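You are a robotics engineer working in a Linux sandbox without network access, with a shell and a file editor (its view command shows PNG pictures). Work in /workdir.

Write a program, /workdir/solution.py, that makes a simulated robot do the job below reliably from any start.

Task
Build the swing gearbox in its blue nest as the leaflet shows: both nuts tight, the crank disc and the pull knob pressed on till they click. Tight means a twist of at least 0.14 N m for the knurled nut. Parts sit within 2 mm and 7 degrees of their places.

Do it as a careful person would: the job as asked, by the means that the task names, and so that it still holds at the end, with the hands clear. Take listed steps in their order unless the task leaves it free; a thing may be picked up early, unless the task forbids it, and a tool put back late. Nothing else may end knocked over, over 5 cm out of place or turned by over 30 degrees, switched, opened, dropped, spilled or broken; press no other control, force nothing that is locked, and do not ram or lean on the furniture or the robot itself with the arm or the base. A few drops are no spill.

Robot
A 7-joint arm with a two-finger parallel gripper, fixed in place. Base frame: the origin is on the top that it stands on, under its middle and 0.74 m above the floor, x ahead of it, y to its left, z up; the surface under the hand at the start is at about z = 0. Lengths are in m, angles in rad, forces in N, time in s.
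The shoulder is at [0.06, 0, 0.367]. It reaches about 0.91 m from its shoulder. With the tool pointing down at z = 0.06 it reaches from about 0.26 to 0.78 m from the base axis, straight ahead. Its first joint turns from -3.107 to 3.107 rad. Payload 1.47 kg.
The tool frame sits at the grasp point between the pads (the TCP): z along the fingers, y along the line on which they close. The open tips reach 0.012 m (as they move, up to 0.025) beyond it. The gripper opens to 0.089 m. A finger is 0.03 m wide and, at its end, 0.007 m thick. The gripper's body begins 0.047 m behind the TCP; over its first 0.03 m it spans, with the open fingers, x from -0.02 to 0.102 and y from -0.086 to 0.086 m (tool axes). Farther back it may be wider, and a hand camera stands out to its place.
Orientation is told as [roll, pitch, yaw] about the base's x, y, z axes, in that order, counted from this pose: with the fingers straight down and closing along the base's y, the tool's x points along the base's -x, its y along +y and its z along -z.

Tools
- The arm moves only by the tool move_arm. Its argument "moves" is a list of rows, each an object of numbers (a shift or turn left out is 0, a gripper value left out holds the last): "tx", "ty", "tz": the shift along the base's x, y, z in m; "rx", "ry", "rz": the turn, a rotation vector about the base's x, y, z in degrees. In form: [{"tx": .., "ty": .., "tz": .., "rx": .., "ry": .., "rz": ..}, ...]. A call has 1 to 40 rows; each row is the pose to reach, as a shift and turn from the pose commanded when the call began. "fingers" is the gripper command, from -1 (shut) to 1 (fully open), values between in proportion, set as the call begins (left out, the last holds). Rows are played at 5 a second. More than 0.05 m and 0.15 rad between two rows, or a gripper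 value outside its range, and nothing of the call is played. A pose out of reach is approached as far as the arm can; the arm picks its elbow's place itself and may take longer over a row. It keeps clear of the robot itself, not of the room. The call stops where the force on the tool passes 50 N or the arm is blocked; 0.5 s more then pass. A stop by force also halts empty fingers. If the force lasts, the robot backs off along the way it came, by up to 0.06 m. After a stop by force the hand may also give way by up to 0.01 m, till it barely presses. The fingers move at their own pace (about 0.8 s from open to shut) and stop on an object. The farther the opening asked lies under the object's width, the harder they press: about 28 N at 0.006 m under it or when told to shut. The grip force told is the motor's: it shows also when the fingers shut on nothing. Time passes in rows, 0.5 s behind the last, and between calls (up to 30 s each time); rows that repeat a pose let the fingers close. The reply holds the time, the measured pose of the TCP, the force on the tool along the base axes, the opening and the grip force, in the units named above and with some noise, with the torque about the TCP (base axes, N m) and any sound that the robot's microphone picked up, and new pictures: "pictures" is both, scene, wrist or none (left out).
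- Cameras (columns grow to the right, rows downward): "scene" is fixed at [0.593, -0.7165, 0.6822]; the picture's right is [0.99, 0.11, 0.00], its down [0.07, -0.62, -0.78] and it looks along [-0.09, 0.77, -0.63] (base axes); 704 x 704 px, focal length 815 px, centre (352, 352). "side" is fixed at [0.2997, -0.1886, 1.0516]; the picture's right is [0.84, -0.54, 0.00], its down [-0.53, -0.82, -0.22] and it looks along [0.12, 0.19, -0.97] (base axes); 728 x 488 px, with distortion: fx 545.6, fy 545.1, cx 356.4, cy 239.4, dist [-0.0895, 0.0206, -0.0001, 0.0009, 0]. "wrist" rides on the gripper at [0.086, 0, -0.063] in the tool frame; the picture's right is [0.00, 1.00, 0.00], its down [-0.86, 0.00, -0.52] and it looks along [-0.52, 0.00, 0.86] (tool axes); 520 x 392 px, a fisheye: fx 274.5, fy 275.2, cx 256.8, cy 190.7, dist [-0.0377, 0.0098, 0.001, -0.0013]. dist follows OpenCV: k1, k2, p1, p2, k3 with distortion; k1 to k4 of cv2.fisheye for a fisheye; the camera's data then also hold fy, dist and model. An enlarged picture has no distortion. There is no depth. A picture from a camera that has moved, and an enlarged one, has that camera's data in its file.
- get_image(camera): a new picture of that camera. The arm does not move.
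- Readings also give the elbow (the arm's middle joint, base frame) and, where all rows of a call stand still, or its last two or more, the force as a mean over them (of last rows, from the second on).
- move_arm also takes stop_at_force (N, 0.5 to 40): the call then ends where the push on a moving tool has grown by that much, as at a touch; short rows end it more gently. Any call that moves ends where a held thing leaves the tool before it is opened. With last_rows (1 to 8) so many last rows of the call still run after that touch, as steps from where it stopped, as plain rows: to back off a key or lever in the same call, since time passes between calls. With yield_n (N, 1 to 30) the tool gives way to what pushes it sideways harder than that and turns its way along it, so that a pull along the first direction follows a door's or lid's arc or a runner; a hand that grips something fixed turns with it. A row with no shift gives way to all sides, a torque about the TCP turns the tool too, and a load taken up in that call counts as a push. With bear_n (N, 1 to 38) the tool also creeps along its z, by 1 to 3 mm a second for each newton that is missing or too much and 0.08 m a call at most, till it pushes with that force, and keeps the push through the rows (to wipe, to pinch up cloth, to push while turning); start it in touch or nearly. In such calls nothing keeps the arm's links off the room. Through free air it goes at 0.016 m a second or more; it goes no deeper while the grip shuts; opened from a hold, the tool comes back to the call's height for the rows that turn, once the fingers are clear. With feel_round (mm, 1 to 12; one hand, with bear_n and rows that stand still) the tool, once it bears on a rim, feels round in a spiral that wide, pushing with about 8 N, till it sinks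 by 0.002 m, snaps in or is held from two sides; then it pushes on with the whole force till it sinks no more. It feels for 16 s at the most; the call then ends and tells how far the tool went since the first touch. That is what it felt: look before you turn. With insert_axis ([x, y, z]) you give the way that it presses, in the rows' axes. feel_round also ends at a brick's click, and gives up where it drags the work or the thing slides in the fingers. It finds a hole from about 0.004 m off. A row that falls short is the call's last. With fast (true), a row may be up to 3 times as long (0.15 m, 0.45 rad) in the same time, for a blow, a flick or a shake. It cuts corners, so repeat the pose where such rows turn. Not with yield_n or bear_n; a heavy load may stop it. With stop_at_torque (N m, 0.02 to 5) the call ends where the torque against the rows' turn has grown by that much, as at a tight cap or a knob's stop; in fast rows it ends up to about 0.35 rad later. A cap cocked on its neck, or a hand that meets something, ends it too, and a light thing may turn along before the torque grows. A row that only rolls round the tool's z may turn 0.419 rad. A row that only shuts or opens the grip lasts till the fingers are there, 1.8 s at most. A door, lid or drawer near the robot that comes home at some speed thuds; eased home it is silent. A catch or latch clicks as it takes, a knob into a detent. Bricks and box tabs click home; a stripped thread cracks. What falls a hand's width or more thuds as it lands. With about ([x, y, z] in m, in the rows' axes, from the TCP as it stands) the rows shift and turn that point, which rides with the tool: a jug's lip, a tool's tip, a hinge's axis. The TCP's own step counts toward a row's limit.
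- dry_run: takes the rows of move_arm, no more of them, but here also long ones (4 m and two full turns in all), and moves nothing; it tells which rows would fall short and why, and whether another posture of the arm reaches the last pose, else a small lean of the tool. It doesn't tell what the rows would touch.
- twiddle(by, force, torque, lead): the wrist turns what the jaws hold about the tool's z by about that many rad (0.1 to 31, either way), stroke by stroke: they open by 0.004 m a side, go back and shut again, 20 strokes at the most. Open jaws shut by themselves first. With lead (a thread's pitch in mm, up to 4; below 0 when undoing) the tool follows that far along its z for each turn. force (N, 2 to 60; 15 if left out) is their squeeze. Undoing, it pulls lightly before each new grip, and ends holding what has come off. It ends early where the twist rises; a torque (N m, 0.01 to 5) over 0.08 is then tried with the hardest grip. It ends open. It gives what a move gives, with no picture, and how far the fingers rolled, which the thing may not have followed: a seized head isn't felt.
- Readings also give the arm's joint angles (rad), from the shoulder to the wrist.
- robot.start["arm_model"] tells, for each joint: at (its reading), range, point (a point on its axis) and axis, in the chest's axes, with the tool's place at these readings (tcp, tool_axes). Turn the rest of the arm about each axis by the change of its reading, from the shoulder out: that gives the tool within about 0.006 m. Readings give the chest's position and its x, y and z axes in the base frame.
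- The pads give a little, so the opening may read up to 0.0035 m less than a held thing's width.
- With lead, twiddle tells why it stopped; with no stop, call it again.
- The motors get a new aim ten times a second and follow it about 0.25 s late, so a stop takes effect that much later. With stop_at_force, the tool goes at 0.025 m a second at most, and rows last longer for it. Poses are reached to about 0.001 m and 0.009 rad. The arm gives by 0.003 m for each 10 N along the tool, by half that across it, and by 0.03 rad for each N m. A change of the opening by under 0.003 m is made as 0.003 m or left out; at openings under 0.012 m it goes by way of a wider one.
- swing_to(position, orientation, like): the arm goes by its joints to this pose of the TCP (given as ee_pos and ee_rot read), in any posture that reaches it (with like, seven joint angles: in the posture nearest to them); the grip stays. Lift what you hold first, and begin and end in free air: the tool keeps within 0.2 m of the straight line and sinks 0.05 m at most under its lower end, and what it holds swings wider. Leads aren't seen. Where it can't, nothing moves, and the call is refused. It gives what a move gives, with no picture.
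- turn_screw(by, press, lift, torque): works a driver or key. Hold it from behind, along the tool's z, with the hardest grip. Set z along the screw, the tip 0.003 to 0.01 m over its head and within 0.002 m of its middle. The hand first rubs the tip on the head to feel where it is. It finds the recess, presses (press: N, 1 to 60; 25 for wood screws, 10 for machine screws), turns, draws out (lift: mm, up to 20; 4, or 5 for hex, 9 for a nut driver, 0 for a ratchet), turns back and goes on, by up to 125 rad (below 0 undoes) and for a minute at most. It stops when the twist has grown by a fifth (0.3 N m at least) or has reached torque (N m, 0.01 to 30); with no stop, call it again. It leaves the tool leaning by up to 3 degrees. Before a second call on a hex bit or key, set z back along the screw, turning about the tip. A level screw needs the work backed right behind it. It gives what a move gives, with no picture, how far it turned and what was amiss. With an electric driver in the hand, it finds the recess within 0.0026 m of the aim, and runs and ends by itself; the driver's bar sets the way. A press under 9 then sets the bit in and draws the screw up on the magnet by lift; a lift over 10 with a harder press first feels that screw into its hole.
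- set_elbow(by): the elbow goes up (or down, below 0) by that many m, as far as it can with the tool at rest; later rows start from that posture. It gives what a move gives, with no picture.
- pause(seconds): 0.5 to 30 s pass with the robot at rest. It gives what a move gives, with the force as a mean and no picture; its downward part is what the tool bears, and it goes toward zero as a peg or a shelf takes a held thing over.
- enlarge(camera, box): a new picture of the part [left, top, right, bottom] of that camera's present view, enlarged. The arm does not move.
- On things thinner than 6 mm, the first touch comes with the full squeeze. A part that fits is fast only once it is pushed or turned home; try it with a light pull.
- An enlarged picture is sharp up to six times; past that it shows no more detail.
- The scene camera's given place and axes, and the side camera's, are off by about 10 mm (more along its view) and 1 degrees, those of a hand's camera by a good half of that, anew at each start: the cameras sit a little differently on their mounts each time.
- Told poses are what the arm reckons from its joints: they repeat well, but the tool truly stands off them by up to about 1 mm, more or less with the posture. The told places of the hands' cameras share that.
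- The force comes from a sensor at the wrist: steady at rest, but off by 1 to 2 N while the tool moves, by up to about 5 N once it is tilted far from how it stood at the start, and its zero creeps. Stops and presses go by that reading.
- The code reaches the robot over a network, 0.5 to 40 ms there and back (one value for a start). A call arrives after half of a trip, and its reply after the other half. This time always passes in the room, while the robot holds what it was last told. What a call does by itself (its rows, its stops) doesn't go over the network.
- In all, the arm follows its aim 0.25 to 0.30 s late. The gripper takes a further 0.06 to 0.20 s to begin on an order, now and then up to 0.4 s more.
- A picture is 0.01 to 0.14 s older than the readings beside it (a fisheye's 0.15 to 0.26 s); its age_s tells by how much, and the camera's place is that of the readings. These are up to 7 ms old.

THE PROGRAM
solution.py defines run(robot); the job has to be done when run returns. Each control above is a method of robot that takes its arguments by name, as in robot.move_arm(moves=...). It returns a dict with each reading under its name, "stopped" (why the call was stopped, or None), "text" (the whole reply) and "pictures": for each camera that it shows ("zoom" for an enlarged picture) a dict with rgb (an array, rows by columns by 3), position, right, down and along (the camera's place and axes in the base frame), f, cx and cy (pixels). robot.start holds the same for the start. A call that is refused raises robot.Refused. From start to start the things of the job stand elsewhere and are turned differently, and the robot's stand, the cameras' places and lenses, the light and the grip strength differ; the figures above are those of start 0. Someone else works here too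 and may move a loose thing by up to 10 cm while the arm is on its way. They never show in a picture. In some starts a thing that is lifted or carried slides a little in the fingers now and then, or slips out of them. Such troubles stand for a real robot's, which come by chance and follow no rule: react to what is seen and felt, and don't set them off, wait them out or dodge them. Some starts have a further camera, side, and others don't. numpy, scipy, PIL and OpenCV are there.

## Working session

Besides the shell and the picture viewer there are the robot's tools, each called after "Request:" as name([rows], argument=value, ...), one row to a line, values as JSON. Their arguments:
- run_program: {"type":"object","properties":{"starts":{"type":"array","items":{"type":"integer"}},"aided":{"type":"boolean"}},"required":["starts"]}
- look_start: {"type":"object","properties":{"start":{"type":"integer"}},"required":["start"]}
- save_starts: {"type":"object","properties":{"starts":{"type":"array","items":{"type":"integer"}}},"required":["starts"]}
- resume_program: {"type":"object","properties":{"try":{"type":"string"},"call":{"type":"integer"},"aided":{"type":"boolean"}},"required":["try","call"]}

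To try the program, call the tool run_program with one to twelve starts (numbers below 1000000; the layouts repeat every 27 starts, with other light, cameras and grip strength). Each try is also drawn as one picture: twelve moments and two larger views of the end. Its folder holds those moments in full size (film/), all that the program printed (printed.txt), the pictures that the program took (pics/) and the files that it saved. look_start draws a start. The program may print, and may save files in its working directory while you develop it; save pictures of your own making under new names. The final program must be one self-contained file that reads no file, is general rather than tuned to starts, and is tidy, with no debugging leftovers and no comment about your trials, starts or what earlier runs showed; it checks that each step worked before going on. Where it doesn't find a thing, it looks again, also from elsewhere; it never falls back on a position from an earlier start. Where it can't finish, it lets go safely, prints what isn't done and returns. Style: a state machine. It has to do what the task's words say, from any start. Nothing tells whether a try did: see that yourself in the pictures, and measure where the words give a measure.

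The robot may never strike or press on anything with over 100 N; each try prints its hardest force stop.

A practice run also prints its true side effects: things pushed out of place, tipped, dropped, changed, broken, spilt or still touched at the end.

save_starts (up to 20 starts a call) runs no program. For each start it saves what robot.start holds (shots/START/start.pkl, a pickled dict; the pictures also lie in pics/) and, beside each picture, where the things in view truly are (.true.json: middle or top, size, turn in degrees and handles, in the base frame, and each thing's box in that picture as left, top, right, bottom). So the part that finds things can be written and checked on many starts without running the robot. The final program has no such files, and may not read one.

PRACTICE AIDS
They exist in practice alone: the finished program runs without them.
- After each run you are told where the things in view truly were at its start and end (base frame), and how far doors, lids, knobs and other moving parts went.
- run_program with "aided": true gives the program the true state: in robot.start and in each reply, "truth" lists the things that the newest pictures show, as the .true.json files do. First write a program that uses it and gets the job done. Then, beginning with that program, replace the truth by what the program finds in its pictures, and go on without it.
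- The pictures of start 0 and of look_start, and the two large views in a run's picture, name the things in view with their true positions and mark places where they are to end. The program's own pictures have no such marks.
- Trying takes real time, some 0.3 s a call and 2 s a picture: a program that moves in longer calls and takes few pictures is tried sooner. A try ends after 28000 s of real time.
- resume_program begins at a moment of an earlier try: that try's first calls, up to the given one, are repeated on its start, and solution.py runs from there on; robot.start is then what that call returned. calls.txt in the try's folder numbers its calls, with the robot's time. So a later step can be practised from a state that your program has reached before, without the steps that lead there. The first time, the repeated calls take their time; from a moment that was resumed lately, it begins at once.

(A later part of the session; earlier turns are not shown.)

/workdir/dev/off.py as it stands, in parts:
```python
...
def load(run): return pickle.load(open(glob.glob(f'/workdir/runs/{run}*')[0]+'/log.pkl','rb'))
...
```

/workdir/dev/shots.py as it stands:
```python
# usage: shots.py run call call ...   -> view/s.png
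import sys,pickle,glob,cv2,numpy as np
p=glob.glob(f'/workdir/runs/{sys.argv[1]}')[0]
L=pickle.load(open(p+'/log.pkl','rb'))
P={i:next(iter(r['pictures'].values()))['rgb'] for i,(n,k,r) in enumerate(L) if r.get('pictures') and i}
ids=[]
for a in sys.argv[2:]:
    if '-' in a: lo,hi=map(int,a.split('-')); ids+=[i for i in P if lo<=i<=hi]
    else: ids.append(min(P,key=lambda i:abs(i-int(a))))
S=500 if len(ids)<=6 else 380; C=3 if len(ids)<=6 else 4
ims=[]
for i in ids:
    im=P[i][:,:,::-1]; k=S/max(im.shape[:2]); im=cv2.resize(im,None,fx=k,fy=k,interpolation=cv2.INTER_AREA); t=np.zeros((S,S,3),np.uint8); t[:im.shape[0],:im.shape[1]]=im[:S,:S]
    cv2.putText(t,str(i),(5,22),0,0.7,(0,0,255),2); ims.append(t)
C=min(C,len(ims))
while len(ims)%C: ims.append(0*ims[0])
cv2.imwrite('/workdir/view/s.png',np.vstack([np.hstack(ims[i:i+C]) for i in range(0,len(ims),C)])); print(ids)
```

```bash
cd /workdir && grep -n "TROUBLE\|^STEP" runs/013_start{61,75,56,62,79,67,68}/debug.txt | cut -c1-200
```

```text
runs/013_start61/debug.txt:14:STEP steel worm
runs/013_start61/debug.txt:41:TROUBLE the fingers did not close on the steel worm
runs/013_start61/debug.txt:74:TROUBLE the fingers met something beside the steel worm
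runs/013_start61/debug.txt:173:TROUBLE the steel worm was not found
runs/013_start61/debug.txt:195:TROUBLE the steel worm is no longer where it was
runs/013_start61/debug.txt:274:STEP black crank gear
runs/013_start61/debug.txt:285:TROUBLE the black crank gear is no longer where it was
runs/013_start61/debug.txt:332:STEP yellow idler gear
runs/013_start61/debug.txt:367:STEP white gear
runs/013_start61/debug.txt:402:STEP cover
runs/013_start61/debug.txt:439:STEP knurled nut
runs/013_start61/debug.txt:484:TROUBLE the nut is not tight
runs/013_start61/debug.txt:496:TROUBLE there is no way to take the knurled nut
runs/013_start61/debug.txt:508:TROUBLE there is no way to take the knurled nut
runs/013_start61/debug.txt:548:TROUBLE the knurled nut met something above its place
runs/013_start61/debug.txt:562:TROUBLE the knurled nut met something above its place
runs/013_start61/debug.txt:576:TROUBLE the knurled nut met something above its place
runs/013_start61/debug.txt:612:TROUBLE the knurled nut met something above its place
runs/013_start61/debug.txt:626:TROUBLE the knurled nut met something above its place
runs/013_start75/debug.txt:14:STEP steel worm
runs/013_start75/debug.txt:29:TROUBLE the fingers did not close on the steel worm
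runs/013_start75/debug.txt:71:STEP black crank gear
runs/013_start75/debug.txt:108:STEP yellow idler gear
runs/013_start75/debug.txt:143:STEP white gear
runs/013_start75/debug.txt:153:TROUBLE the white gear is no longer where it was
runs/013_start75/debug.txt:196:STEP cover
runs/013_start75/debug.txt:234:STEP knurled nut
runs/013_start75/debug.txt:274:STEP knurled nut
runs/013_start75/debug.txt:314:STEP pull knob
runs/013_start75/debug.txt:367:STEP crank disc
runs/013_start75/debug.txt:370:TROUBLE stopped on the way: the force on the tool passed its limit at 66 N (the readings are from after the stop); the commanded pose is now the measured one
runs/013_start75/debug.txt:411:TROUBLE the crank disc did not go into its place
runs/013_start75/debug.txt:458:TROUBLE the crank disc did not go into its place
runs/013_start75/debug.txt:507:TROUBLE the crank disc did not go into its place
runs/013_start75/debug.txt:554:TROUBLE the crank disc did not go into its place
runs/013_start75/debug.txt:601:TROUBLE the crank disc did not go into its place
runs/013_start56/debug.txt:14:STEP steel worm
runs/013_start56/debug.txt:54:STEP black crank gear
runs/013_start56/debug.txt:91:STEP yellow idler gear
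runs/013_start56/debug.txt:125:TROUBLE the yellow idler gear did not go into its place
runs/013_start56/debug.txt:148:STEP white gear
runs/013_start56/debug.txt:182:STEP cover
runs/013_start56/debug.txt:220:STEP knurled nut
runs/013_start56/debug.txt:257:STEP knurled nut
runs/013_start56/debug.txt:295:STEP pull knob
runs/013_start56/debug.txt:349:STEP crank disc
runs/013_start62/debug.txt:15:STEP steel worm
runs/013_start62/debug.txt:204:STEP black crank gear
runs/013_start62/debug.txt:241:STEP yellow idler gear
runs/013_start62/debug.txt:258:TROUBLE stopped on the way: the held thing left the tool; the commanded pose is now the measured one
runs/013_start62/debug.txt:304:STEP white gear
runs/013_start62/debug.txt:339:STEP cover
runs/013_start62/debug.txt:376:STEP knurled nut
runs/013_start62/debug.txt:422:TROUBLE the nut is not tight
runs/013_start62/debug.txt:464:TROUBLE the knurled nut met something above its place
runs/013_start62/debug.txt:478:TROUBLE the knurled nut met something above its place
runs/013_start62/debug.txt:515:TROUBLE the knurled nut met something above its place
runs/013_start62/debug.txt:529:TROUBLE the knurled nut met something above its place
runs/013_start62/debug.txt:566:TROUBLE the knurled nut met something above its place
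runs/013_start62/debug.txt:580:TROUBLE the knurled nut met something above its place
runs/013_start79/debug.txt:14:STEP steel worm
runs/013_start79/debug.txt:49:STEP black crank gear
runs/013_start79/debug.txt:67:TROUBLE stopped on the way: the held thing left the tool; the commanded pose is now the measured one
runs/013_start79/debug.txt:110:STEP yellow idler gear
runs/013_start79/debug.txt:150:STEP white gear
runs/013_start79/debug.txt:188:STEP cover
runs/013_start79/debug.txt:225:STEP knurled nut
runs/013_start79/debug.txt:262:STEP knurled nut
runs/013_start79/debug.txt:299:STEP pull knob
runs/013_start79/debug.txt:361:STEP crank disc
runs/013_start67/debug.txt:15:STEP steel worm
runs/013_start67/debug.txt:53:STEP black crank gear
runs/013_start67/debug.txt:122:STEP yellow idler gear
runs/013_start67/debug.txt:162:STEP white gear
runs/013_start67/debug.txt:200:STEP cover
runs/013_start67/debug.txt:238:STEP knurled nut
runs/013_start67/debug.txt:256:TROUBLE the knurled nut slipped out of the fingers
runs/013_start67/debug.txt:307:TROUBLE the nut is not tight
runs/013_start67/debug.txt:349:TROUBLE the knurled nut did not go into its place
runs/013_start67/debug.txt:396:TROUBLE the knurled nut did not go into its place
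runs/013_start67/debug.txt:449:TROUBLE the knurled nut did not go into its place
runs/013_start67/debug.txt:497:TROUBLE the knurled nut did not go into its place
runs/013_start68/debug.txt:14:STEP steel worm
runs/013_start68/debug.txt:43:TROUBLE the steel worm slipped out of the fingers
runs/013_start68/debug.txt:92:TROUBLE there is no way to take the steel worm
runs/013_start68/debug.txt:104:TROUBLE there is no way to take the steel worm
runs/013_start68/debug.txt:192:TROUBLE the steel worm was not found
runs/013_start68/debug.txt:282:TROUBLE the steel worm was not found
```

```bash
cd /workdir && python dev/shots.py 013_start61 15 19 22 27 39 43 46 49 && python - <<'E'
import pickle,numpy as np
L=pickle.load(open('runs/013_start61/log.pkl','rb'))
for i in (0,15,27,39,49):
    for t in L[i][2].get('truth',[]):
        if 'worm' in str(t.get('name')) and 'steel' in str(t.get('name')): print(i,t)
E
```

```text
[15, 19, 22, 27, 39, 43, 46, 49]
0 {'name': 'steel worm', 'centre': [0.222, -0.315, 0.01], 'size': [0.009, 0.042, 0.009], 'yaw': -1.0, 'tilt': 41, 'foot_top_z': [-0.003, 0.023]}
15 {'name': 'steel worm', 'centre': [0.222, -0.315, 0.01], 'size': [0.009, 0.042, 0.009], 'yaw': -1.0, 'tilt': 41, 'foot_top_z': [-0.003, 0.023]}
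27 {'name': 'steel worm', 'centre': [0.222, -0.315, 0.01], 'size': [0.009, 0.042, 0.009], 'yaw': -1.0, 'tilt': 41, 'foot_top_z': [-0.003, 0.023]}
39 {'name': 'steel worm', 'centre': [0.221, -0.32, 0.008], 'size': [0.009, 0.042, 0.009], 'yaw': -11.0, 'tilt': 34, 'foot_top_z': [-0.003, 0.018]}
49 {'name': 'steel worm', 'centre': [0.221, -0.32, 0.008], 'size': [0.009, 0.042, 0.009], 'yaw': -11.0, 'tilt': 34, 'foot_top_z': [-0.003, 0.018]}
```

View /workdir/view/s.png

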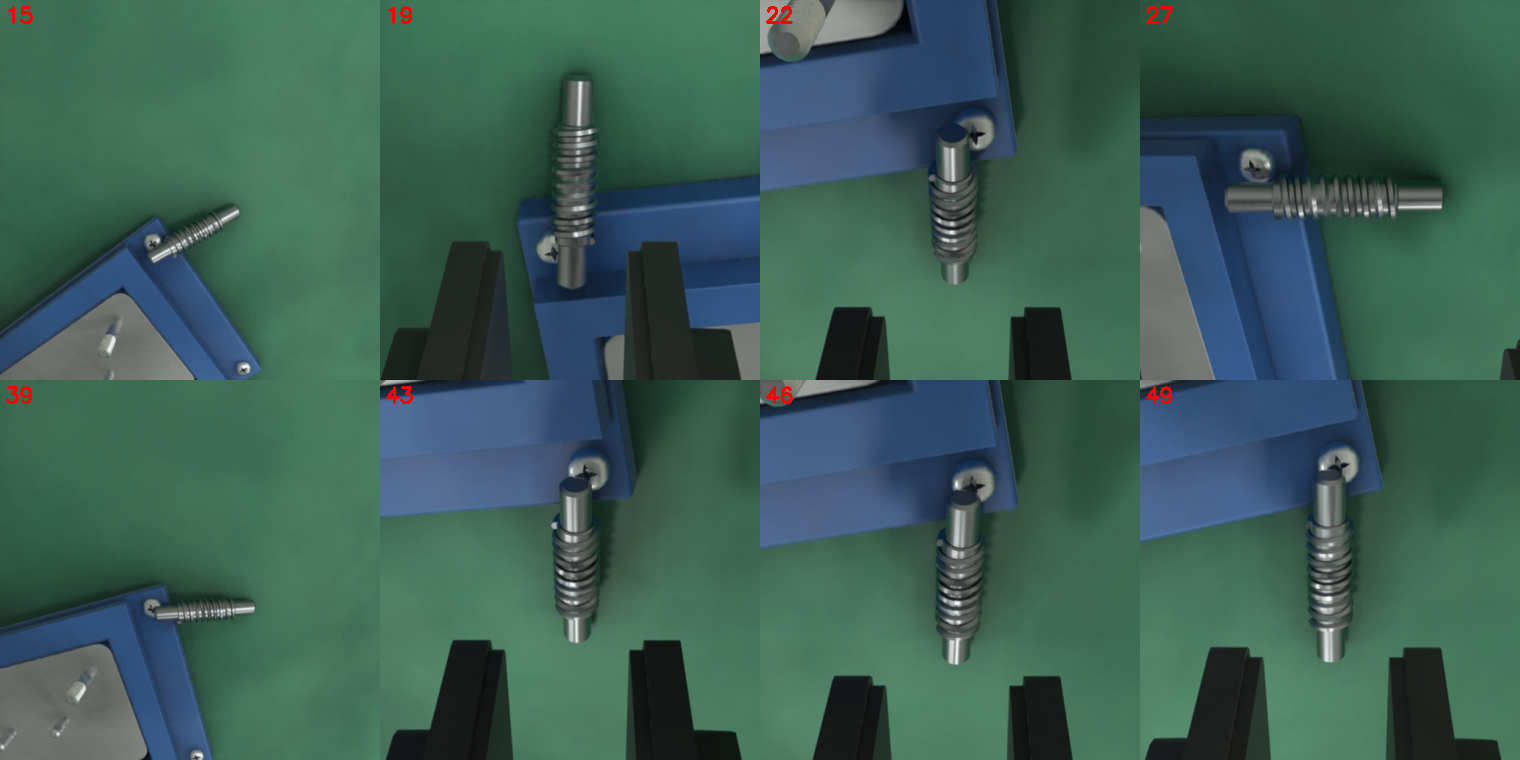

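```bash
cd /workdir && sed -n 14,70p runs/013_start75/debug.txt | cut -c1-230; echo ------; sed -n 105,147p runs/013_start56/debug.txt | cut -c1-260
```

```text
STEP steel worm
STATE find
  #13 swing  t19.6 w34 c3 p[0.3003, 0.1324, 0.1311] r[ 0.   0.  -1.4] F[0.3, 0.0, 0.0] o0.0888 g0.0    dq 0.02
  #15 enlarge
identify steel worm [[0.74, 0.88], [0.78, 0.86]] 2 0.74 0.88 [0.295 0.176 0.011] 0
STATE approach
  #16 move_1 {'fingers': 0.146} t22.6 w41 c4 p[0.3009, 0.1327, 0.1317] r[ 0.   0.  -1.4] F[0.2, -0.2, -0.4] o0.0508 g0.1 {'mean force': [0.29, -0.06, -0.36]}  
  #17 swing  t24.3 w43 c4 p[0.2958, 0.1753, 0.0674] r[ 0.   -0.   -2.03] F[0.0, -0.2, -0.1] o0.0508 g0.0    dq 0.02
grip 0.042 0 2.02 2.74 [ 0.642  0.176 -0.002  2.856 -0.002  0.109 -0.47 ]
  #19 enlarge
identify steel worm [[0.7, 0.83], [0.71, 0.83]] 2 0.7 0.83 [0.296 0.175 0.011] 0
STATE grasp
  #20 move_1  t26.4 w48 c4 p[0.2959, 0.175, 0.0699] r[ 0.   -0.   -2.03] F[0.3, -0.1, -0.3] o0.0508 g0.1   
  #21 move_7 {'stop_at_force': 3.5} t28.3 w51 c4 p[0.2958, 0.175, 0.0354] r[ 0.   -0.   -2.03] F[0.1, 0.1, 0.0] o0.0508 g0.2   
  #22 move_1 {'fingers': -1.0} t30.6 w54 c4 p[0.298, 0.1762, 0.0394] r[ 0.    0.   -2.03] F[0.0, -0.6, 0.0] o0.0 g20.3 {'mean force': [1.26, -1.19, 8.97]} stopped in row 1: the force on the tool passed its limit at 62 N (the readi
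TROUBLE the fingers did not close on the steel worm
STATE recover
  #23 move_1 {'fingers': -0.82} t31.6 w56 c4 p[0.2998, 0.177, 0.0399] r[ 0.    0.   -2.03] F[0.1, 0.1, -0.3] o0.008 g0.1 {'mean force': [0.04, 0.01, -0.18]}  
  #24 move_3  t32.8 w58 c4 p[0.2989, 0.1765, 0.0695] r[ 0.    0.   -2.03] F[0.0, -0.1, -0.6] o0.008 g0.1   
STATE find
STATE look_round
  #25 swing  t34.5 w60 c4 p[0.3175, 0.1938, 0.2469] r[-0.    0.   -2.44] F[-0.2, 0.2, -0.3] o0.008 g0.1    dq 0.05
  #27 get_image
STATE find
  #28 swing  t37.1 w65 c5 p[0.2639, 0.1591, 0.1482] r[-0.01 -0.26 -2.44] F[0.0, 0.0, -0.5] o0.008 g0.1    dq 0.00
  #30 enlarge
identify steel worm [[0.8, 0.89], [0.84, 0.89]] 2 0.8 0.89 [0.292 0.183 0.011] 0
STATE approach
  #31 move_1 {'fingers': 0.146} t40.4 w72 c6 p[0.2638, 0.1594, 0.1488] r[-0.01 -0.26 -2.44] F[-0.1, 0.2, -0.2] o0.0512 g0.2 {'mean force': [-0.09, 0.06, -0.37]}  
  #32 swing  t42.0 w74 c6 p[0.2922, 0.1823, 0.0676] r[ 0.    0.   -1.94] F[0.3, -0.1, -0.2] o0.0512 g0.0    dq 0.03
grip 0.042 0 2.02 2.74 [ 0.666  0.179  0.002  2.85   0.002  0.113 -0.538]
  #34 enlarge
identify steel worm [[0.72, 0.87], [0.73, 0.87]] 2 0.72 0.87 [0.292 0.183 0.011] 0
STATE grasp
  #35 move_1  t44.0 w78 c6 p[0.2916, 0.1832, 0.0699] r[ 0.    0.   -1.94] F[-0.2, 0.2, -0.4] o0.0512 g0.1   
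  #36 move_7 {'stop_at_force': 3.5} t46.0 w81 c6 p[0.292, 0.1827, 0.0344] r[ 0.    0.   -1.94] F[-0.3, 0.0, 0.2] o0.0512 g0.0   
  #37 move_1 {'fingers': -1.0} t47.8 w83 c6 p[0.2921, 0.1827, 0.0345] r[ 0.    0.   -1.94] F[-0.2, -0.1, 0.4] o0.042 g27.6 {'mean force': [-0.2, -0.05, 0.37]}  
  #38 move_4 {'stop_at_force': 12} t49.9 w87 c6 p[0.2916, 0.1826, 0.0724] r[ 0.    0.   -1.94] F[0.7, 0.0, -0.5] o0.042 g27.9   
STATE carry
  #39 swing  t52.0 w92 c6 p[0.4175, -0.0395, 0.0822] r[0.   0.   2.31] F[0.3, 0.2, -0.1] o0.0416 g26.3    dq 0.01
STATE aim
  #41 enlarge
held [(np.float64(0.86), array([0.5, 0.1, 1.8]), array([ 0. , -0. , -0.2])), (np.float64(0.83), array([ 1.6,  0. , -0.8]), array([ 0. , -0.1,  0. ]))]
  #42 enlarge
sight 0.73 [ 0.16  0.57  0.11  0.   -0.05 -0.02  0.11  0.07  0.06]
  #43 move_1  t54.0 w99 c6 p[0.4167, -0.0383, 0.0839] r[0.  0.  2.3] F[0.4, 0.0, -0.8] o0.0416 g26.6   
STATE insert
  #44 move_4 {'stop_at_force': 3.5} t55.4 w102 c6 p[0.4165, -0.0384, 0.0644] r[0.  0.  2.3] F[0.5, 0.3, -0.4] o0.0416 g26.5   
  #45 move_8 {'stop_at_force': 3.5} t57.6 w105 c6 p[0.4167, -0.0383, 0.0529] r[0.  0.  2.3] F[-0.5, -0.4, 0.4] o0.0416 g26.1  stopped in row 8: the force on the tool changed by as much as was asked; the commanded pose now lies on 
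height -0.1 [-0.3  0.2]
  #46 move_1 {'fingers': 0.115} t59.1 w108 c6 p[0.4167, -0.0383, 0.0528] r[0.  0.  2.3] F[-0.3, 0.1, -0.3] o0.0492 g0.1 {'mean force': [-0.3, -0.04, -0.1]}  
  #47 move_3  t60.3 w109 c6 p[0.4169, -0.0384, 0.0769] r[0.  0.  2.3] F[-0.3, 0.3, -0.4] o0.0492 g0.0   
STATE check
  #49 enlarge
sight 0.73 [ 0.1   0.51  0.19 -0.   -0.04 -0.03 -0.32 -0.05 -0.06]
check 0.68 [ 0.  -0.2  0.2] 1.7 False
STATE begin_step
------
  #72 move_4 {'stop_at_force': 12} t92.5 w177 c13 p[0.7214, 0.4299, 0.0847] r[-0.    0.38 -2.68] F[-0.9, -0.5, -0.2] o0.0116 g27.8   
STATE carry
  #73 swing  t95.3 w184 c14 p[0.5106, 0.1515, 0.0951] r[-0.01  0.38  2.2 ] F[0.0, -0.3, -0.9] o0.0116 g27.8    dq 0.01
STATE aim
  #75 enlarge
held [(np.float64(0.71), array([-1.1, -0.1,  2.9]), array([ 0. , -1.1,  0.1])), (np.float64(0.72), array([-1.6, -0.1,  3.3]), array([ 0. , -1.4,  0.1]))]
  #76 enlarge
sight 0.6 [ 0.28  0.   -0.04  0.05 -0.06  0.01 -0.17 -0.13  0.12]
  #77 move_1  t97.2 w190 c14 p[0.511, 0.1528, 0.0986] r[-0.   0.4  2.2] F[0.0, -0.4, -0.8] o0.0116 g26.8   
STATE insert
  #78 move_5 {'stop_at_force': 3.5} t98.8 w194 c14 p[0.5108, 0.1527, 0.0762] r[-0.   0.4  2.2] F[0.0, -0.4, -0.7] o0.0116 g27.6   
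  #79 move_12 {'stop_at_force': 3.5} t101.5 w202 c14 p[0.5109, 0.1527, 0.0593] r[-0.   0.4  2.2] F[0.1, -0.4, -0.1] o0.0116 g27.8  stopped in row 11: the force on the tool changed by as much as was asked; the commanded pose now lies on the r 
  #80 move_3 {'stop_at_force': 10} t102.8 w207 c14 p[0.5111, 0.1527, 0.0593] r[-0.   0.4  2.2] F[0.1, -0.2, -0.1] o0.0116 g28.5  stopped in row 3: the force on the tool changed by as much as was asked; the commanded pose now lies on the ro 
height 1.9 [ 0.6 -0. ]
  #82 enlarge
held [(np.float64(0.72), array([-0. ,  0.2,  0.2]), array([ 0. , -0.5,  0.2])), (np.float64(0.72), array([-0. ,  0.2,  0.2]), array([ 0. , -0.6,  0.2]))]
  #83 move_3 {'bear_n': 8, 'feel_round': 3, 'insert_axis': [0, 0, -1]} t111.8 w245 c14 p[0.5095, 0.1525, 0.0595] r[-0.03  0.42  2.2 ] F[0.1, -0.2, 0.1] o0.0116 g27.7 {'mean force': [-0.33, -1.47, 7.12]} stopped in row 3: it sank and bears again, or is held fro
height 2.1 [-1.  -0.2]
  #85 enlarge
held [(np.float64(0.71), array([-0.4,  0.1,  0. ]), array([-0. , -0.3, -0.2])), (np.float64(0.7), array([-0.6,  0.1,  0.1]), array([-0. , -0.4, -0.2]))]
TROUBLE the yellow idler gear did not go into its place
STATE recover
  #86 move_4 {'stop_at_force': 12} t114.9 w257 c14 p[0.5087, 0.1518, 0.0987] r[-0.03  0.42  2.2 ] F[-0.1, -0.4, -0.7] o0.0116 g27.8   
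STATE carry
  #87 swing  t115.7 w259 c14 p[0.5101, 0.1531, 0.0986] r[-0.    0.42  2.21] F[0.1, -0.4, -0.7] o0.0116 g27.7    dq 0.01
STATE aim
  #89 enlarge
held [(np.float64(0.72), array([-0.1, -0.3,  0.3]), array([-0. , -0.3, -0.4])), (np.float64(0.72), array([-0.2, -0.3,  0.4]), array([-0. , -0.3, -0.4]))]
  #90 enlarge
sight 0.59 [ 0.25 -0.01 -0.12 -0.03 -0.08 -0.06 -0.04 -0.58  0.15]
  #91 move_1  t117.7 w265 c14 p[0.5097, 0.1534, 0.0988] r[-0.    0.42  2.2 ] F[0.1, -0.5, -0.8] o0.0116 g27.4   
STATE insert
  #92 move_5 {'stop_at_force': 3.5} t119.2 w268 c14 p[0.5097, 0.153, 0.0763] r[-0.01  0.43  2.2 ] F[0.2, -0.5, -0.7] o0.0116 g27.7   
  #93 move_12 {'stop_at_force': 3.5} t122.0 w276 c14 p[0.5097, 0.1529, 0.0594] r[-0.01  0.43  2.2 ] F[0.0, -0.3, 0.0] o0.0116 g28.2  stopped in row 11: the force on the tool changed by as much as was asked; the commanded pose now lies on the r 
  #94 move_3 {'stop_at_force': 10} t123.3 w282 c14 p[0.5101, 0.153, 0.0593] r[-0.01  0.43  2.2 ] F[0.1, -0.3, 0.1] o0.0116 g27.3  stopped in row 3: the force on the tool changed by as much as was asked; the commanded pose now lies on the ro 
height 1.2 [ 0.3 -0.4]
  #95 move_1 {'fingers': -0.56} t124.7 w286 c14 p[0.5104, 0.1535, 0.0597] r[-0.01  0.43  2.2 ] F[1.3, 0.3, 0.0] o0.0192 g0.1 {'mean force': [0.86, 0.13, -0.07]}  
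  #96 move_3  t125.8 w289 c14 p[0.5093, 0.1535, 0.0843] r[-0.01  0.43  2.2 ] F[0.2, -0.5, -0.6] o0.0192 g0.0   
STATE check
  #98 enlarge
sight 0.64 [ 0.29 -0.07 -0.24 -0.1  -0.04 -0.05 -0.04 -0.05 -0.07]
check 0.63 [-0.2 -0.  -0.4] 0.3 False
STATE begin_step
```

```bash
cd /workdir && python dev/shots.py 013_start75 15 19 29 33 && cp view/s.png view/s1.png && python - <<'E'
import pickle,numpy as np
L=pickle.load(open('runs/013_start75/log.pkl','rb'))
for i in (0,15,19,29,33):
    for t in L[i][2].get('truth',[]):
        if 'worm' in str(t.get('name')) and 'steel' in str(t.get('name')): print(i,t)
E
```

```text
[15, 19, 30, 34]
0 {'name': 'steel worm', 'centre': [0.296, 0.176, 0.01], 'size': [0.009, 0.042, 0.009], 'yaw': -116.0, 'tilt': 4, 'foot_top_z': [0.006, 0.015]}
15 {'name': 'steel worm', 'centre': [0.296, 0.176, 0.01], 'size': [0.009, 0.042, 0.009], 'yaw': -116.0, 'tilt': 4, 'foot_top_z': [0.006, 0.015]}
19 {'name': 'steel worm', 'centre': [0.296, 0.176, 0.01], 'size': [0.009, 0.042, 0.009], 'yaw': -116.0, 'tilt': 4, 'foot_top_z': [0.006, 0.015]}
29 {'name': 'steel worm', 'centre': [0.293, 0.184, 0.01], 'size': [0.009, 0.042, 0.009], 'yaw': -111.0, 'tilt': 41, 'foot_top_z': [0.004, 0.017]}
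33 {'name': 'steel worm', 'centre': [0.293, 0.184, 0.01], 'size': [0.009, 0.042, 0.009], 'yaw': -111.0, 'tilt': 41, 'foot_top_z': [0.004, 0.017]}
```

View /workdir/view/s1.png

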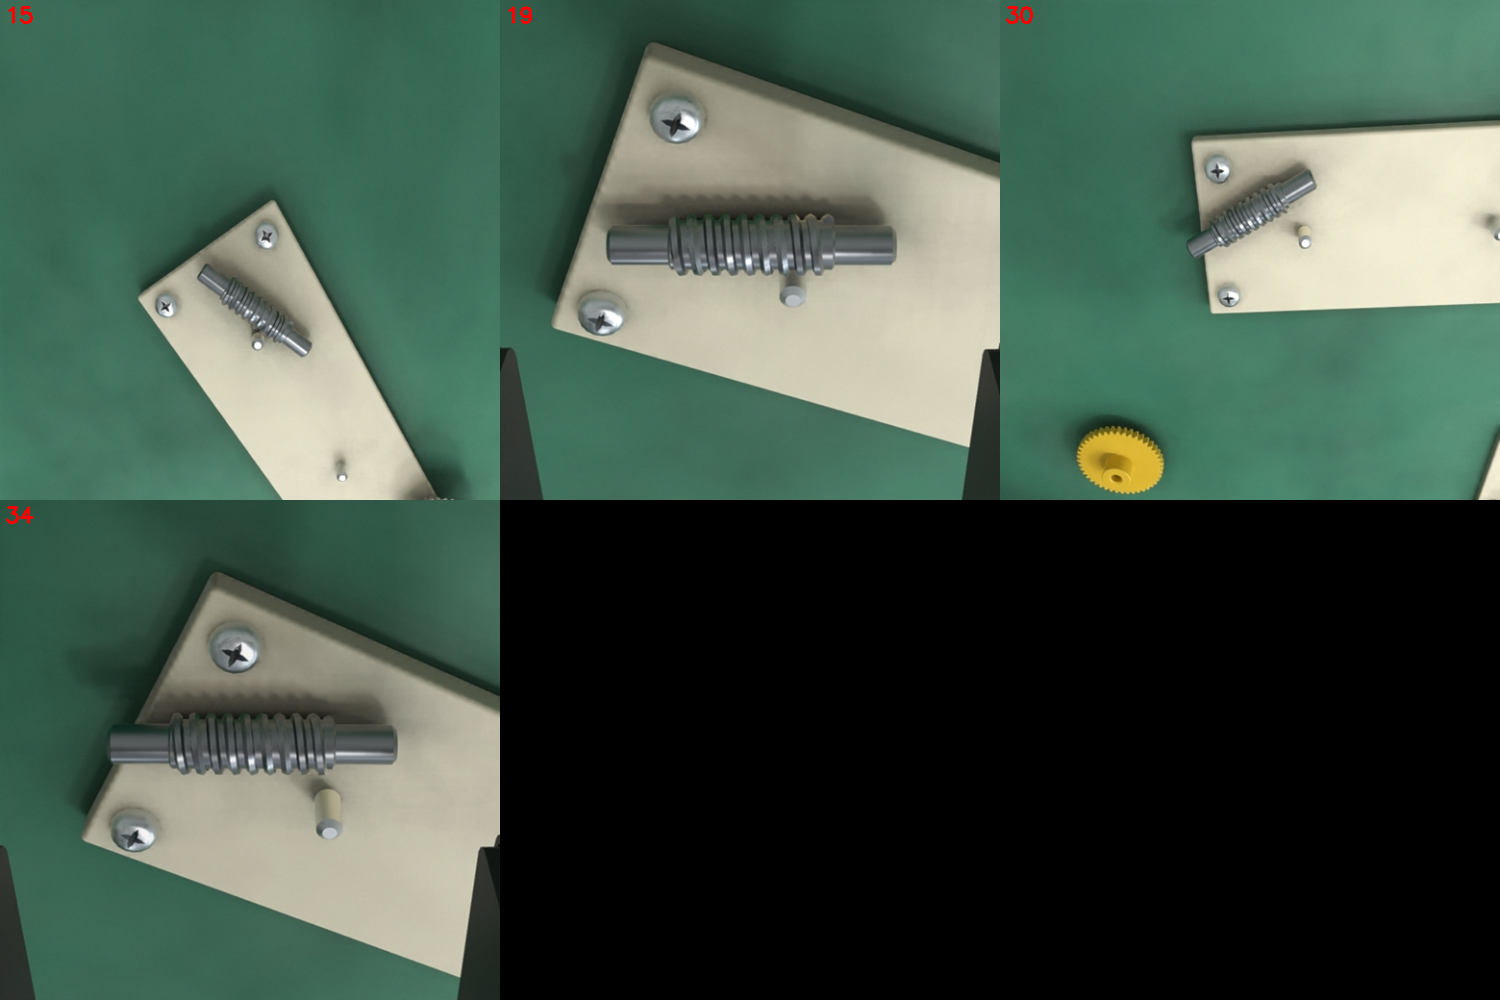

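```bash
cd /workdir && cat > dev/t_sw.py <<'E'
import pickle,glob,numpy as np,sys,re
np.set_printoptions(precision=2,suppress=True,linewidth=200)
for p in sorted(glob.glob(f'runs/{sys.argv[1]}_*')):
    L=pickle.load(open(p+'/log.pkl','rb')); q=None; n=0; big=np.zeros(7)
    for i,(name,k,r) in enumerate(L):
        if name=='swing_to':
            d=np.array(k['like'])-q
            if 'refused' in r:
                n+=1
                if n<3: print(p[-8:],i,'REFUSED',d,r['refused'][:60])
            else:
                e=np.abs(np.array(k['like'])-r['joint angles']).max()
                if e>0.35 and not r['stopped']: print(p[-8:],i,'off %.2f'%e,d,np.array(r['joint angles'])-k['like'])
                else: big=np.maximum(big,np.abs(d))
        if 'joint angles' in r: q=np.array(r['joint angles'])
    print(p[-8:],'refused',n,'largest ok',big)
E
python dev/t_sw.py 013; grep -h -A8 "^grip" runs/013_*/debug.txt | grep -o "^grip [0-9.]*\|'fingers': -1.0}.* o[0-9.]* g[0-9.]*" | sed "s/'fingers.* o/o/" | paste -sd' ' | grep -o "grip [0-9.]* o[0-9.]*" | awk '{k=sprintf("%.4f",$2); v=substr($3,2)*1000; s[k]=s[k]" "v} END{for(k in s) print k, s[k]}' | sort
```

```text
_start56 refused 0 largest ok [0.41 0.82 0.5  1.58 0.72 0.83 4.76]
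_start58 refused 0 largest ok [0.87 0.84 0.6  1.57 2.8  0.96 2.98]
_start61 refused 0 largest ok [1.96 1.22 0.79 0.98 0.43 0.84 4.55]
_start62 26 REFUSED [ 0.92  0.01 -0.19 -0.12  3.16 -0.13 -1.36] it found no way there; nothing moved
_start62 27 REFUSED [ 1.37  0.01 -0.86 -0.11 -2.55 -0.13 -2.14] it found no way there; nothing moved
_start62 refused 13 largest ok [1.39 1.22 1.39 1.45 1.35 0.79 3.15]
_start64 refused 0 largest ok [1.08 0.69 0.27 0.57 0.2  0.57 2.84]
_start67 refused 0 largest ok [1.73 1.12 1.22 1.68 0.51 0.92 3.91]
_start68 refused 0 largest ok [1.67 0.97 0.17 1.49 0.1  0.95 4.83]
_start69 25 REFUSED [-0.15  0.11 -0.13 -0.29 -2.79 -0.18  0.4 ] it found no way there; nothing moved
_start69 26 REFUSED [-0.56  0.11  0.45 -0.29  2.92 -0.18  1.09] it found no way there; nothing moved
_start69 50 off 0.39 [-0.71 -0.02  0.12  0.1   0.02 -0.07 -0.17] [ 0.39  0.   -0.38 -0.   -0.    0.    0.01]
_start69 refused 64 largest ok [0.79 0.96 0.53 0.66 1.04 0.66 2.32]
_start70 refused 0 largest ok [0.75 0.85 0.88 1.53 0.5  0.69 4.64]
_start73 refused 0 largest ok [0.8  0.92 1.16 1.68 0.58 0.75 2.88]
_start75 refused 0 largest ok [1.59 0.58 0.78 1.01 0.59 1.03 4.57]
_start79 refused 0 largest ok [1.51 0.8  0.78 1.28 2.74 0.9  3.1 ]
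0.0084  8.7
0.0090  8.8 8.8 8.7 8.9 8.7 8.8 8.8 8.8 8.8 8.8
0.0119  12.1 12.1 11.5 11.8 11.7 12 12 12.1 12 12 12.1 11.5
0.0120  11.6 11.7 11.5 11.5 11.5 12 11.6 12.1 12 11.5
0.0167  16.8 16.8 16.5 16.7 16.3 16.8 16.8 16.3 15.5 15.9 16.3 16.8 16.8 15.6 16.5 16.5 16.5 16 16.4 16.4 16.8 16.4 16.8 16.4 16.8 16.4 16.8 15.7 16.7 16 16 16.4 15.6 16.8 15.7 16
0.0190  18.9 18.7 18.7 18.9 18.8 18.4
0.0250  24.8 24.9 24.8 24.8 24.8 24.8 24.8 24.8 24.8 24.8
0.0367  34.1
0.0420  42 42 31.5 42.1 42.2 42.2 42.2 42.2 42.2 42.2 42 42 42 41.9 42 0 42 41.9
0.0580  58 58.1 58 58.1 57.9 58 58 58 58 58.3
```

```bash
cd /workdir && cat dev/r4.py | head -60; cut -c1-200 runs/014_start69/debug.txt | tail -40; cat runs/014_start62/printed.txt | tail -30 | cut -c1-200
```

```text
CASES={0.456: [(26, [0.2377, -0.2736, 0.0899], [0.007, 0.206, 2.557], [-1.658, 0.171, 0.511, 2.89, -0.302, -0.077, -0.272], {'position': [0.20884178739998863, -0.08712640450723567, 0.07995569494946606], 'orientation': [0.0012022967029371445, 0.002001140917043731, 1.4936788559684877], 'like': [-0.7371179881531051, 0.17671062707169757, 0.3245514494050797, 2.7748936493166547, 2.8550860577822283, -0.20772948658132181, -1.6304323622163253]}), (27, [0.2377, -0.2736, 0.0899], [0.007, 0.206, 2.557], [-1.658, 0.171, 0.511, 2.89, -0.302, -0.077, -0.272], {'position': [0.20884178739998863, -0.08712640450723567, 0.07995569494946606], 'orientation': [0.0012022967029371445, 0.002001140917043731, 1.4936788559684877], 'like': [-0.291562708873109, 0.1775079733616516, -0.34873238326300776, 2.7751138136347917, -2.855157580449983, -0.20760750318252189, -2.409676228326138]}), (29, [0.2966, -0.2519, 0.0997], [-0.002, 0.149, 2.023], [-0.686, 0.124, -0.159, 2.801, -0.253, 0.077, 0.527], {'position': [0.2091088016015748, -0.08372357385869998, 0.07900912210072837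], 'orientation': [0.0014122587972563716, 0.176533941154416, 1.4936976453850375], 'like': [0.5004777292423852, 0.17672675354233633, -0.388215695042499, 2.9144401318781448, 2.3195957145996777, -0.1450060754669371, -0.5585401183702478]}), (70, [0.2713, -0.2312, 0.0899], [-0.038, -0.187, -0.3], [-1.475, 0.134, 0.525, 2.93, -0.208, -0.08, 2.695], {'position': [0.20885771309904796, -0.08719311591617732, 0.08035757409725156], 'orientation': [-0.0009955592440760164, -0.0019989560723479016, -1.650166436618802], 'like': [-0.7432722007810689, 0.17517570806945817, 0.33036807688266523, 2.7750255465917624, 2.855120601027604, -0.20924064835591838, 1.5129554416317745]}), (71, [0.2713, -0.2312, 0.0899], [-0.038, -0.187, -0.3], [-1.475, 0.134, 0.525, 2.93, -0.208, -0.08, 2.695], {'position': [0.20885771309904796, -0.08719311591617732, 0.08035757409725156], 'orientation': [-0.0009955592440760164, -0.0019989560723479016, -1.650166436618802], 'like': [-0.2868231794851363, 0.17595426495168337, -0.3537365104763918, 2.7752476479217827, -2.855190491205273, -0.20911860961708797, 0.7340029949301464]}), (110, [0.2513, -0.2262, 0.0893], [0.059, -0.106, -1.34], [0.223, 0.169, -0.831, 2.857, 1.082, 0.108, 2.812], {'position': [0.2090246777809595, -0.08400373566005546, 0.07876804715841035], 'orientation': [0.0017281265376598576, -0.17653265765910198, -1.6480768471132787], 'like': [0.5340622264003635, 0.18121918728560932, -0.42978017540022034, 2.910953874734658, 2.347042750619367, -0.13799595081569346, 2.5484261265153583]}), (111, [0.2513, -0.2262, 0.0893], [0.059, -0.106, -1.34], [0.223, 0.169, -0.831, 2.857, 1.082, 0.108, 2.812], {'position': [0.2603809824246401, -0.14946508206746267, 0.12417433269175238], 'orientation': [0.0287823667103011, -0.20521134631528248, -1.4931647540845878], 'like': [-0.28632098559841634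, 0.08163781113166504, -0.012230807010287932, 2.6807555218015113, 2.555946284806624, -0.32737101658851386, 1.7430703185825398]}), (146, [0.2341, -0.1314, 0.0995], [-0.098, -0.063, -1.014], [-0.457, 0.19, 0.073, 2.649, 2.738, -0.335, 1.014], {'position': [0.19631560097717063, -0.09503142380982782, 0.09047730395778], 'orientation': [0.0, 0.0, -0.34906585039886573], 'like': [-1.0528423228585009, 0.126917599969846, 0.5609441870426934, 2.801197724268912, 2.8568154075634706, -0.2421879565421088, 0.13025189149741281]})], 0.4589: [(25, [0.2759, 0.2914, 0.0899], [0.133, -0.213, 0.281], [1.091, 0.215, -0.155, 2.817, -0.065, -0.136, -2.428], {'position': [0.2387969129640622, 0.1632893342733233, 0.08014991684154], 'orientation': [0.004119428938227365, -0.0020005057744978405, 2.423264379373512], 'like': [0.9372645588033506, 0.32106329827704294, -0.2823631925521447, 2.5286236800017123, -2.8548132537603235, -0.3204602045553598, -2.0279868040442173]}), (26, [0.2759, 0.2914, 0.0899], [0.133, -0.213, 0.281], [1.091, 0.215, -0.155, 2.817, -0.065, -0.136, -2.428], {'position': [0.2387969129640622, 0.1632893342733233, 0.08014991684154], 'orientation': [0.004119428938227365, -0.0020005057744978405, 2.423264379373512], 'like': [0.5305900831864226, 0.3216242261891061, 0.2912523825618399, 2.5286495034883862, 2.854834972266055, -0.3204072900748921, -1.3423738363434508]}), (145, [0.3834, 0.2125, 0.0947], [-0.054, -0.281, 1.029], [0.159, 0.26, 0.351, 2.756, -0.073, -0.127, 2.681], {'position': [0.2435769032287979, 0.13134604000442435, 0.08438720527111686], 'orientation': [-0.002977153463980753, 0.002417993352706427, 1.0231764977679965], 'like': [0.4065920740820453, 0.27065716203062246, 0.3073061834157141, 2.592190191266303, 2.854977066358531, -0.3038362092862756, -0.04561005911886792]}), (148, [0.3834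, 0.2125, 0.0947], [-0.054, -0.281, 1.029], [0.159, 0.26, 0.351, 2.756, -0.073, -0.127, 2.681], {'position': [0.2435040983114879, 0.13133273186781094, 0.08438720527111686], 'orientation': [-0.002977153463980753, 0.002417993352706427, 1.5467752733662952], 'like': [0.40811195455094246, 0.26888905268726854, 0.30601158878181456, 2.594117539287199, 2.854970597390163, -0.30144287216535937, -0.5687707327280457]}), (151, [0.2448, 0.2282, 0.1043], [-0.084, 0.299, -2.112], [0.564, 0.101, -0.087, 2.974, -1.025, -0.278, 0.468], {'position': [0.2435769032287979, 0.13134604000442435, 0.08438720527111686], 'orientation': [-0.002977153463980753, 0.002417993352706427, 1.0231764977679965], 'like': [0.8709596222879171, 0.2724035302924213, -0.334511762436951, 2.5921634984239934, -2.855049700084312, -0.30387971594986457, -0.7494416856146818]}), (154, [0.2451, 0.2283, 0.1046], [-0.084, 0.299, -2.114], [0.564, 0.099, -0.087, 2.974, -1.025, -0.276, 0.469], {'position': [0.28514950831741137, 0.25644692152351195, 0.07493839717444287], 'orientation': [0.0, -0.01745329251994332, -1.7453292519943293], 'like': [0.8646001670110416, 0.2315365553969373, -0.01318852257903864, 2.6893750459160706, -0.025735626216600978, 0.2357115758304484, -0.5195260627196889]}), (155, [0.2451, 0.2283, 0.1046], [-0.084, 0.299, -2.114], [0.564, 0.099, -0.087, 2.974, -1.025, -0.276, 0.469], {'position': [0.360934970297524, 0.1901566040795007, 0.07493839717444287], 'orientation': [0.0, -0.017453292519943098, -2.792526803190927], 'like': [0.5578297334176086, 0.26017717602094925, 0.004886512895450708, 2.637056206305372, 0.00945501468408841, 0.2614357481316689, 0.20426876457295434]}), (223, [0.2824, 0.2836, 0.0939], [0.061, -0.244, 0.494], [1.21, 0.197, -0.257, 2.827, 0.049, -0.124, -2.728], {'position': [0.24388507083789795, 0.13132152488188156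, 0.08451775946392046], 'orientation': [0.003173909692959942, 0.0003297754853288648, -2.9918820850659626], 'like': [0.4015333777408795, 0.27131443648049525, 0.31053366779633895, 2.5907226440747952, 2.8549876588693084, -0.30498992072949815, -2.3158139712799772]})]}
def run(robot):
    spy = Spy(robot); job = Job(spy); arm = job.arm
    job.start(); job.survey()
    def sw(p, o, like):
        try:
            r = spy.swing_to(position=list(p), orientation=list(o), **({} if like is None else {'like': list(like)})); arm.read(r); return np.round(r['joint angles'], 2)
        except spy.Refused as e: return 'REF'
    def up(): arm.line(shifted(arm.aimed, Z * (0.2 - arm.aimed[2, 3])))
    for i, p, o, q, k in CASES[round(robot.start['ee_pos'][0], 4)]:
        up(); a = sw(np.array(p) * [1, 1, 0] + 0.2 * Z, o, q); a = sw(p, o, q)
        print(i, 'start', a, 'wanted', np.round(q, 2)); print('    ->', sw(k['position'], k['orientation'], k['like']), 'wanted', np.round(k['like'], 2))
    nest = job.bench.nest.pose[:3, 3]; d = outward(nest)
    up(); print(sw(SHOULDER * [1, 1, 0] + 0.36 * d + 0.2 * Z, [0, 0, 0], [np.arctan2(d[1], d[0]), 0.1, 0, 2.6, 0, 0.4, 0]))
    for r in np.arange(0.34, 0.14, -0.02):
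        T = pose(SHOULDER * [1, 1, 0] + r * d + 0.1 * Z) @ DOWN
        print(round(r, 2), arm.line(T), np.round(arm.q, 2), round(gap_between(T, arm.tool) / MM), round(twist_between(T, arm.tool) / DEG))
    spy.save()
  #17 move_4  t23.2 w29 c3 p[0.239, 0.1631, 0.2003] r[0.   0.   2.42] F[-0.4, 0.0, -0.2] o0.0888 g0.0   
  #18 swing  t27.1 w33 c3 p[0.2759, 0.291, 0.2] r[ 0.13 -0.21  0.28] F[-0.1, -0.2, 0.1] o0.0888 g0.1    dq 0.48
  #19 swing  t28.4 w34 c3 p[0.2758, 0.2913, 0.0895] r[ 0.13 -0.21  0.28] F[-0.4, -0.4, 0.0] o0.0888 g0.1    dq 0.02
  #20 swing  t32.3 w39 c3 p[0.239, 0.1634, 0.0804] r[0.   0.   2.42] F[-0.2, 0.0, -0.2] o0.0888 g0.0    dq 0.15
  #21 move_4  t34.2 w41 c3 p[0.2392, 0.1637, 0.1999] r[ 0.   -0.    2.42] F[-0.1, -0.3, -0.1] o0.0888 g0.0   
  #22 swing  t39.3 w46 c3 p[0.3837, 0.2125, 0.2001] r[-0.06 -0.28  1.03] F[-0.1, -0.6, 0.2] o0.0888 g0.1    dq 0.44
  #23 swing  t40.6 w47 c3 p[0.383, 0.212, 0.0941] r[-0.05 -0.28  1.03] F[-0.5, 0.1, -0.3] o0.0888 g0.0    dq 0.08
  #24 swing  t44.5 w51 c3 p[0.2435, 0.131, 0.0846] r[-0.    0.01  1.02] F[0.1, -0.1, -0.1] o0.0888 g0.0    dq 0.14
  #25 move_4  t46.4 w53 c3 p[0.2437, 0.1306, 0.1996] r[-0.    0.    1.02] F[-0.2, -0.5, -0.4] o0.0888 g0.1   
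  #26 swing  t49.9 w56 c3 p[0.3833, 0.2128, 0.2001] r[-0.06 -0.28  1.03] F[0.1, -0.5, 0.5] o0.0888 g0.0    dq 0.45
  #27 swing  t51.1 w58 c3 p[0.3831, 0.2129, 0.0953] r[-0.05 -0.28  1.03] F[-0.2, -0.8, 0.3] o0.0888 g0.2    dq 0.02
  #28 swing  t55.8 w62 c3 p[0.2432, 0.1315, 0.0841] r[-0.    0.    1.54] F[-0.1, 0.3, 0.2] o0.0888 g0.0    dq 3.00
  #29 move_4  t57.1 w64 c3 p[0.2434, 0.1313, 0.2003] r[-0.01  0.    1.54] F[-0.2, 0.0, -0.3] o0.0888 g0.1   
  #30 swing  t60.4 w67 c3 p[0.245, 0.228, 0.2004] r[-0.08  0.3  -2.11] F[0.2, -0.9, -0.1] o0.0888 g0.0    dq 0.77
  #31 swing  t62.2 w69 c3 p[0.2442, 0.2281, 0.1042] r[-0.08  0.3  -2.11] F[0.3, -0.8, -0.2] o0.0888 g0.1    dq 0.03
  #32 swing  t65.0 w72 c3 p[0.2437, 0.1318, 0.0845] r[-0.    0.    1.03] F[0.1, 0.7, 0.6] o0.0888 g0.1    dq 0.04
  #33 move_4  t66.8 w74 c3 p[0.2435, 0.1315, 0.2004] r[-0.    0.    1.02] F[0.0, 0.1, -0.1] o0.0888 g0.0   
  #34 swing  t69.7 w77 c3 p[0.245, 0.2284, 0.2003] r[-0.08  0.3  -2.11] F[0.0, -0.6, -0.2] o0.0888 g0.0    dq 0.89
  #35 swing  t71.5 w79 c3 p[0.2446, 0.2286, 0.1041] r[-0.08  0.3  -2.11] F[-0.4, -0.5, 0.6] o0.0888 g0.1    dq 0.02
  #36 swing  t73.4 w81 c3 p[0.2851, 0.2562, 0.0752] r[ 0.   -0.01 -1.75] F[0.3, 0.0, 0.1] o0.0888 g0.0    dq 0.01
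  #37 move_5  t75.0 w82 c3 p[0.2851, 0.2562, 0.2] r[ 0.   -0.01 -1.75] F[0.1, -0.3, 0.1] o0.0888 g0.2   
  #38 swing  t76.7 w84 c3 p[0.2446, 0.2285, 0.2001] r[-0.09  0.3  -2.11] F[0.6, -0.6, 0.4] o0.0888 g0.1    dq 0.89
  #39 swing  t78.5 w86 c3 p[0.2452, 0.2287, 0.1047] r[-0.08  0.3  -2.12] F[0.3, -1.0, 0.3] o0.0888 g0.1    dq 0.03
  #40 swing  t80.4 w88 c3 p[0.3605, 0.1903, 0.0746] r[-0.   -0.02 -2.79] F[0.1, -0.3, 0.1] o0.0888 g0.2    dq 0.02
  #41 move_5  t82.0 w90 c3 p[0.3604, 0.1897, 0.2002] r[-0.   -0.02 -2.79] F[0.5, 0.0, 0.0] o0.0888 g0.1   
  #42 swing  t85.8 w93 c3 p[0.2824, 0.2834, 0.1999] r[ 0.06 -0.24  0.49] F[0.0, -0.6, 0.1] o0.0888 g0.0    dq 0.48
  #43 swing  t87.2 w95 c3 p[0.2829, 0.2833, 0.0941] r[ 0.06 -0.24  0.49] F[0.1, -0.7, 0.5] o0.0888 g0.1    dq 0.12
  #44 swing  t91.1 w98 c3 p[0.2433, 0.1314, 0.0844] r[ 0.  0. -3.] F[-0.1, -0.5, 0.0] o0.0888 g0.0    dq 0.10
  #45 move_4  t93.0 w101 c3 p[0.2443, 0.1308, 0.2004] r[ 0.  0. -3.] F[0.1, -0.6, 0.2] o0.0888 g0.1   
  #46 swing  t98.3 w106 c3 p[0.3564, 0.2041, 0.2002] r[0. 0. 0.] F[0.0, -0.2, 0.0] o0.0888 g0.0    dq 1.77
  #47 move_4  t99.6 w107 c3 p[0.3393, 0.1933, 0.0996] r[ 0. -0.  0.] F[0.3, 0.0, 0.3] o0.0888 g0.0   
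  #48 move_1  t100.4 w108 c3 p[0.3233, 0.1819, 0.0992] r[ 0. -0.  0.] F[0.0, 0.0, 0.0] o0.0888 g0.0   
  #49 move_1  t101.2 w109 c3 p[0.3066, 0.1712, 0.0995] r[ 0. -0.  0.] F[0.3, -0.3, 0.1] o0.0888 g0.2   
  #50 move_1  t102.0 w110 c3 p[0.2902, 0.1593, 0.0995] r[ 0. -0.  0.] F[-0.1, 0.2, 0.4] o0.0888 g0.0   
  #51 move_1  t102.7 w111 c3 p[0.2738, 0.148, 0.0993] r[ 0. -0.  0.] F[0.1, -0.1, -0.2] o0.0888 g0.0   
  #52 move_1  t103.5 w111 c3 p[0.2571, 0.1367, 0.0994] r[ 0. -0.  0.] F[0.1, -0.4, -0.1] o0.0888 g0.0   
  #53 move_1  t104.3 w113 c3 p[0.2542, 0.1345, 0.0994] r[ 0. -0.  0.] F[-0.1, -0.3, 0.4] o0.0888 g0.1   
  #54 move_2  t105.0 w113 c3 p[0.2543, 0.1345, 0.0994] r[ 0. -0.  0.] F[0.1, -0.4, 0.5] o0.0888 g0.1   
  #55 move_2  t105.8 w114 c3 p[0.2543, 0.1345, 0.0994] r[ 0. -0.  0.] F[-0.1, -0.4, 0.5] o0.0888 g0.1   
  #56 move_3  t106.6 w115 c3 p[0.2543, 0.1345, 0.0994] r[ 0. -0.  0.] F[-0.1, -0.3, 0.4] o0.0888 g0.1   
26 start [-1.67  0.17  0.53  2.89 -0.27 -0.08 -0.3 ] wanted [-1.66  0.17  0.51  2.89 -0.3  -0.08 -0.27]
    -> [-0.86  0.18  0.53  2.8   2.66 -0.21 -1.37] wanted [-0.74  0.18  0.32  2.77  2.86 -0.21 -1.63]
27 start [-1.66  0.17  0.51  2.89 -0.29 -0.08 -0.28] wanted [-1.66  0.17  0.51  2.89 -0.3  -0.08 -0.27]
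    -> [-0.36  0.18 -0.23  2.77 -2.96 -0.21 -2.27] wanted [-0.29  0.18 -0.35  2.78 -2.86 -0.21 -2.41]
29 start [-0.7   0.12 -0.15  2.8  -0.26  0.08  0.54] wanted [-0.69  0.12 -0.16  2.8  -0.25  0.08  0.53]
    -> [ 0.54  0.17 -0.39  2.94  2.24 -0.14 -0.44] wanted [ 0.5   0.18 -0.39  2.91  2.32 -0.15 -0.56]
70 start [-1.47  0.13  0.52  2.93 -0.2  -0.07  2.7 ] wanted [-1.48  0.13  0.52  2.93 -0.21 -0.08  2.7 ]
    -> [-0.83  0.18  0.46  2.79  2.74 -0.21  1.68] wanted [-0.74  0.18  0.33  2.78  2.86 -0.21  1.51]
71 start [-1.45  0.13  0.52  2.93 -0.14 -0.08  2.65] wanted [-1.48  0.13  0.52  2.93 -0.21 -0.08  2.7 ]
    -> [-0.29  0.18 -0.35  2.77 -2.86 -0.21  0.73] wanted [-0.29  0.18 -0.35  2.78 -2.86 -0.21  0.73]
110 start [ 0.25  0.17 -0.85  2.86  1.06  0.11  2.84] wanted [ 0.22  0.17 -0.83  2.86  1.08  0.11  2.81]
    -> [ 0.52  0.18 -0.4   2.92  2.31 -0.14  2.6 ] wanted [ 0.53  0.18 -0.43  2.91  2.35 -0.14  2.55]
111 start [ 0.23  0.17 -0.84  2.86  1.07  0.11  2.82] wanted [ 0.22  0.17 -0.83  2.86  1.08  0.11  2.81]
    -> [-0.27  0.08 -0.02  2.69  2.54 -0.33  1.76] wanted [-0.29  0.08 -0.01  2.68  2.56 -0.33  1.74]
146 start [-0.46  0.19  0.07  2.65  2.74 -0.33  1.02] wanted [-0.46  0.19  0.07  2.65  2.74 -0.34  1.01]
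    -> REF wanted [-1.05  0.13  0.56  2.8   2.86 -0.24  0.13]
[-2.36 -1.49  1.34  2.48  1.34  1.65  1.42]
0.34 None [-2.29 -1.55  1.64  2.58  1.62  1.52  1.41] 1 0
0.32 None [-2.23 -1.54  1.65  2.65  1.62  1.51  1.4 ] 1 0
0.3 None [-2.16 -1.55  1.65  2.72  1.63  1.52  1.4 ] 1 0
0.28 None [-2.22 -0.1   1.55  2.9   0.42  0.26  2.08] 1 0
0.26 None [-1.64 -0.1   0.98  2.97  0.37  0.24  2.12] 1 0
0.24 None [-1.37 -0.15  0.74  3.04  0.45  0.24  2.07] 1 0
0.22 None [-1.19 -0.21  0.6   3.1   0.51  0.24  2.05] 1 0
0.2 None [-0.44 -0.28 -0.58  3.16 -0.62  0.26  2.73] 1 0
0.18 None [-0.28 -0.34 -0.85  3.16 -0.88  0.33  2.89] 13 0
0.16 None [-0.29 -0.34 -0.85  3.16 -0.88  0.33  2.89] 32 0
```

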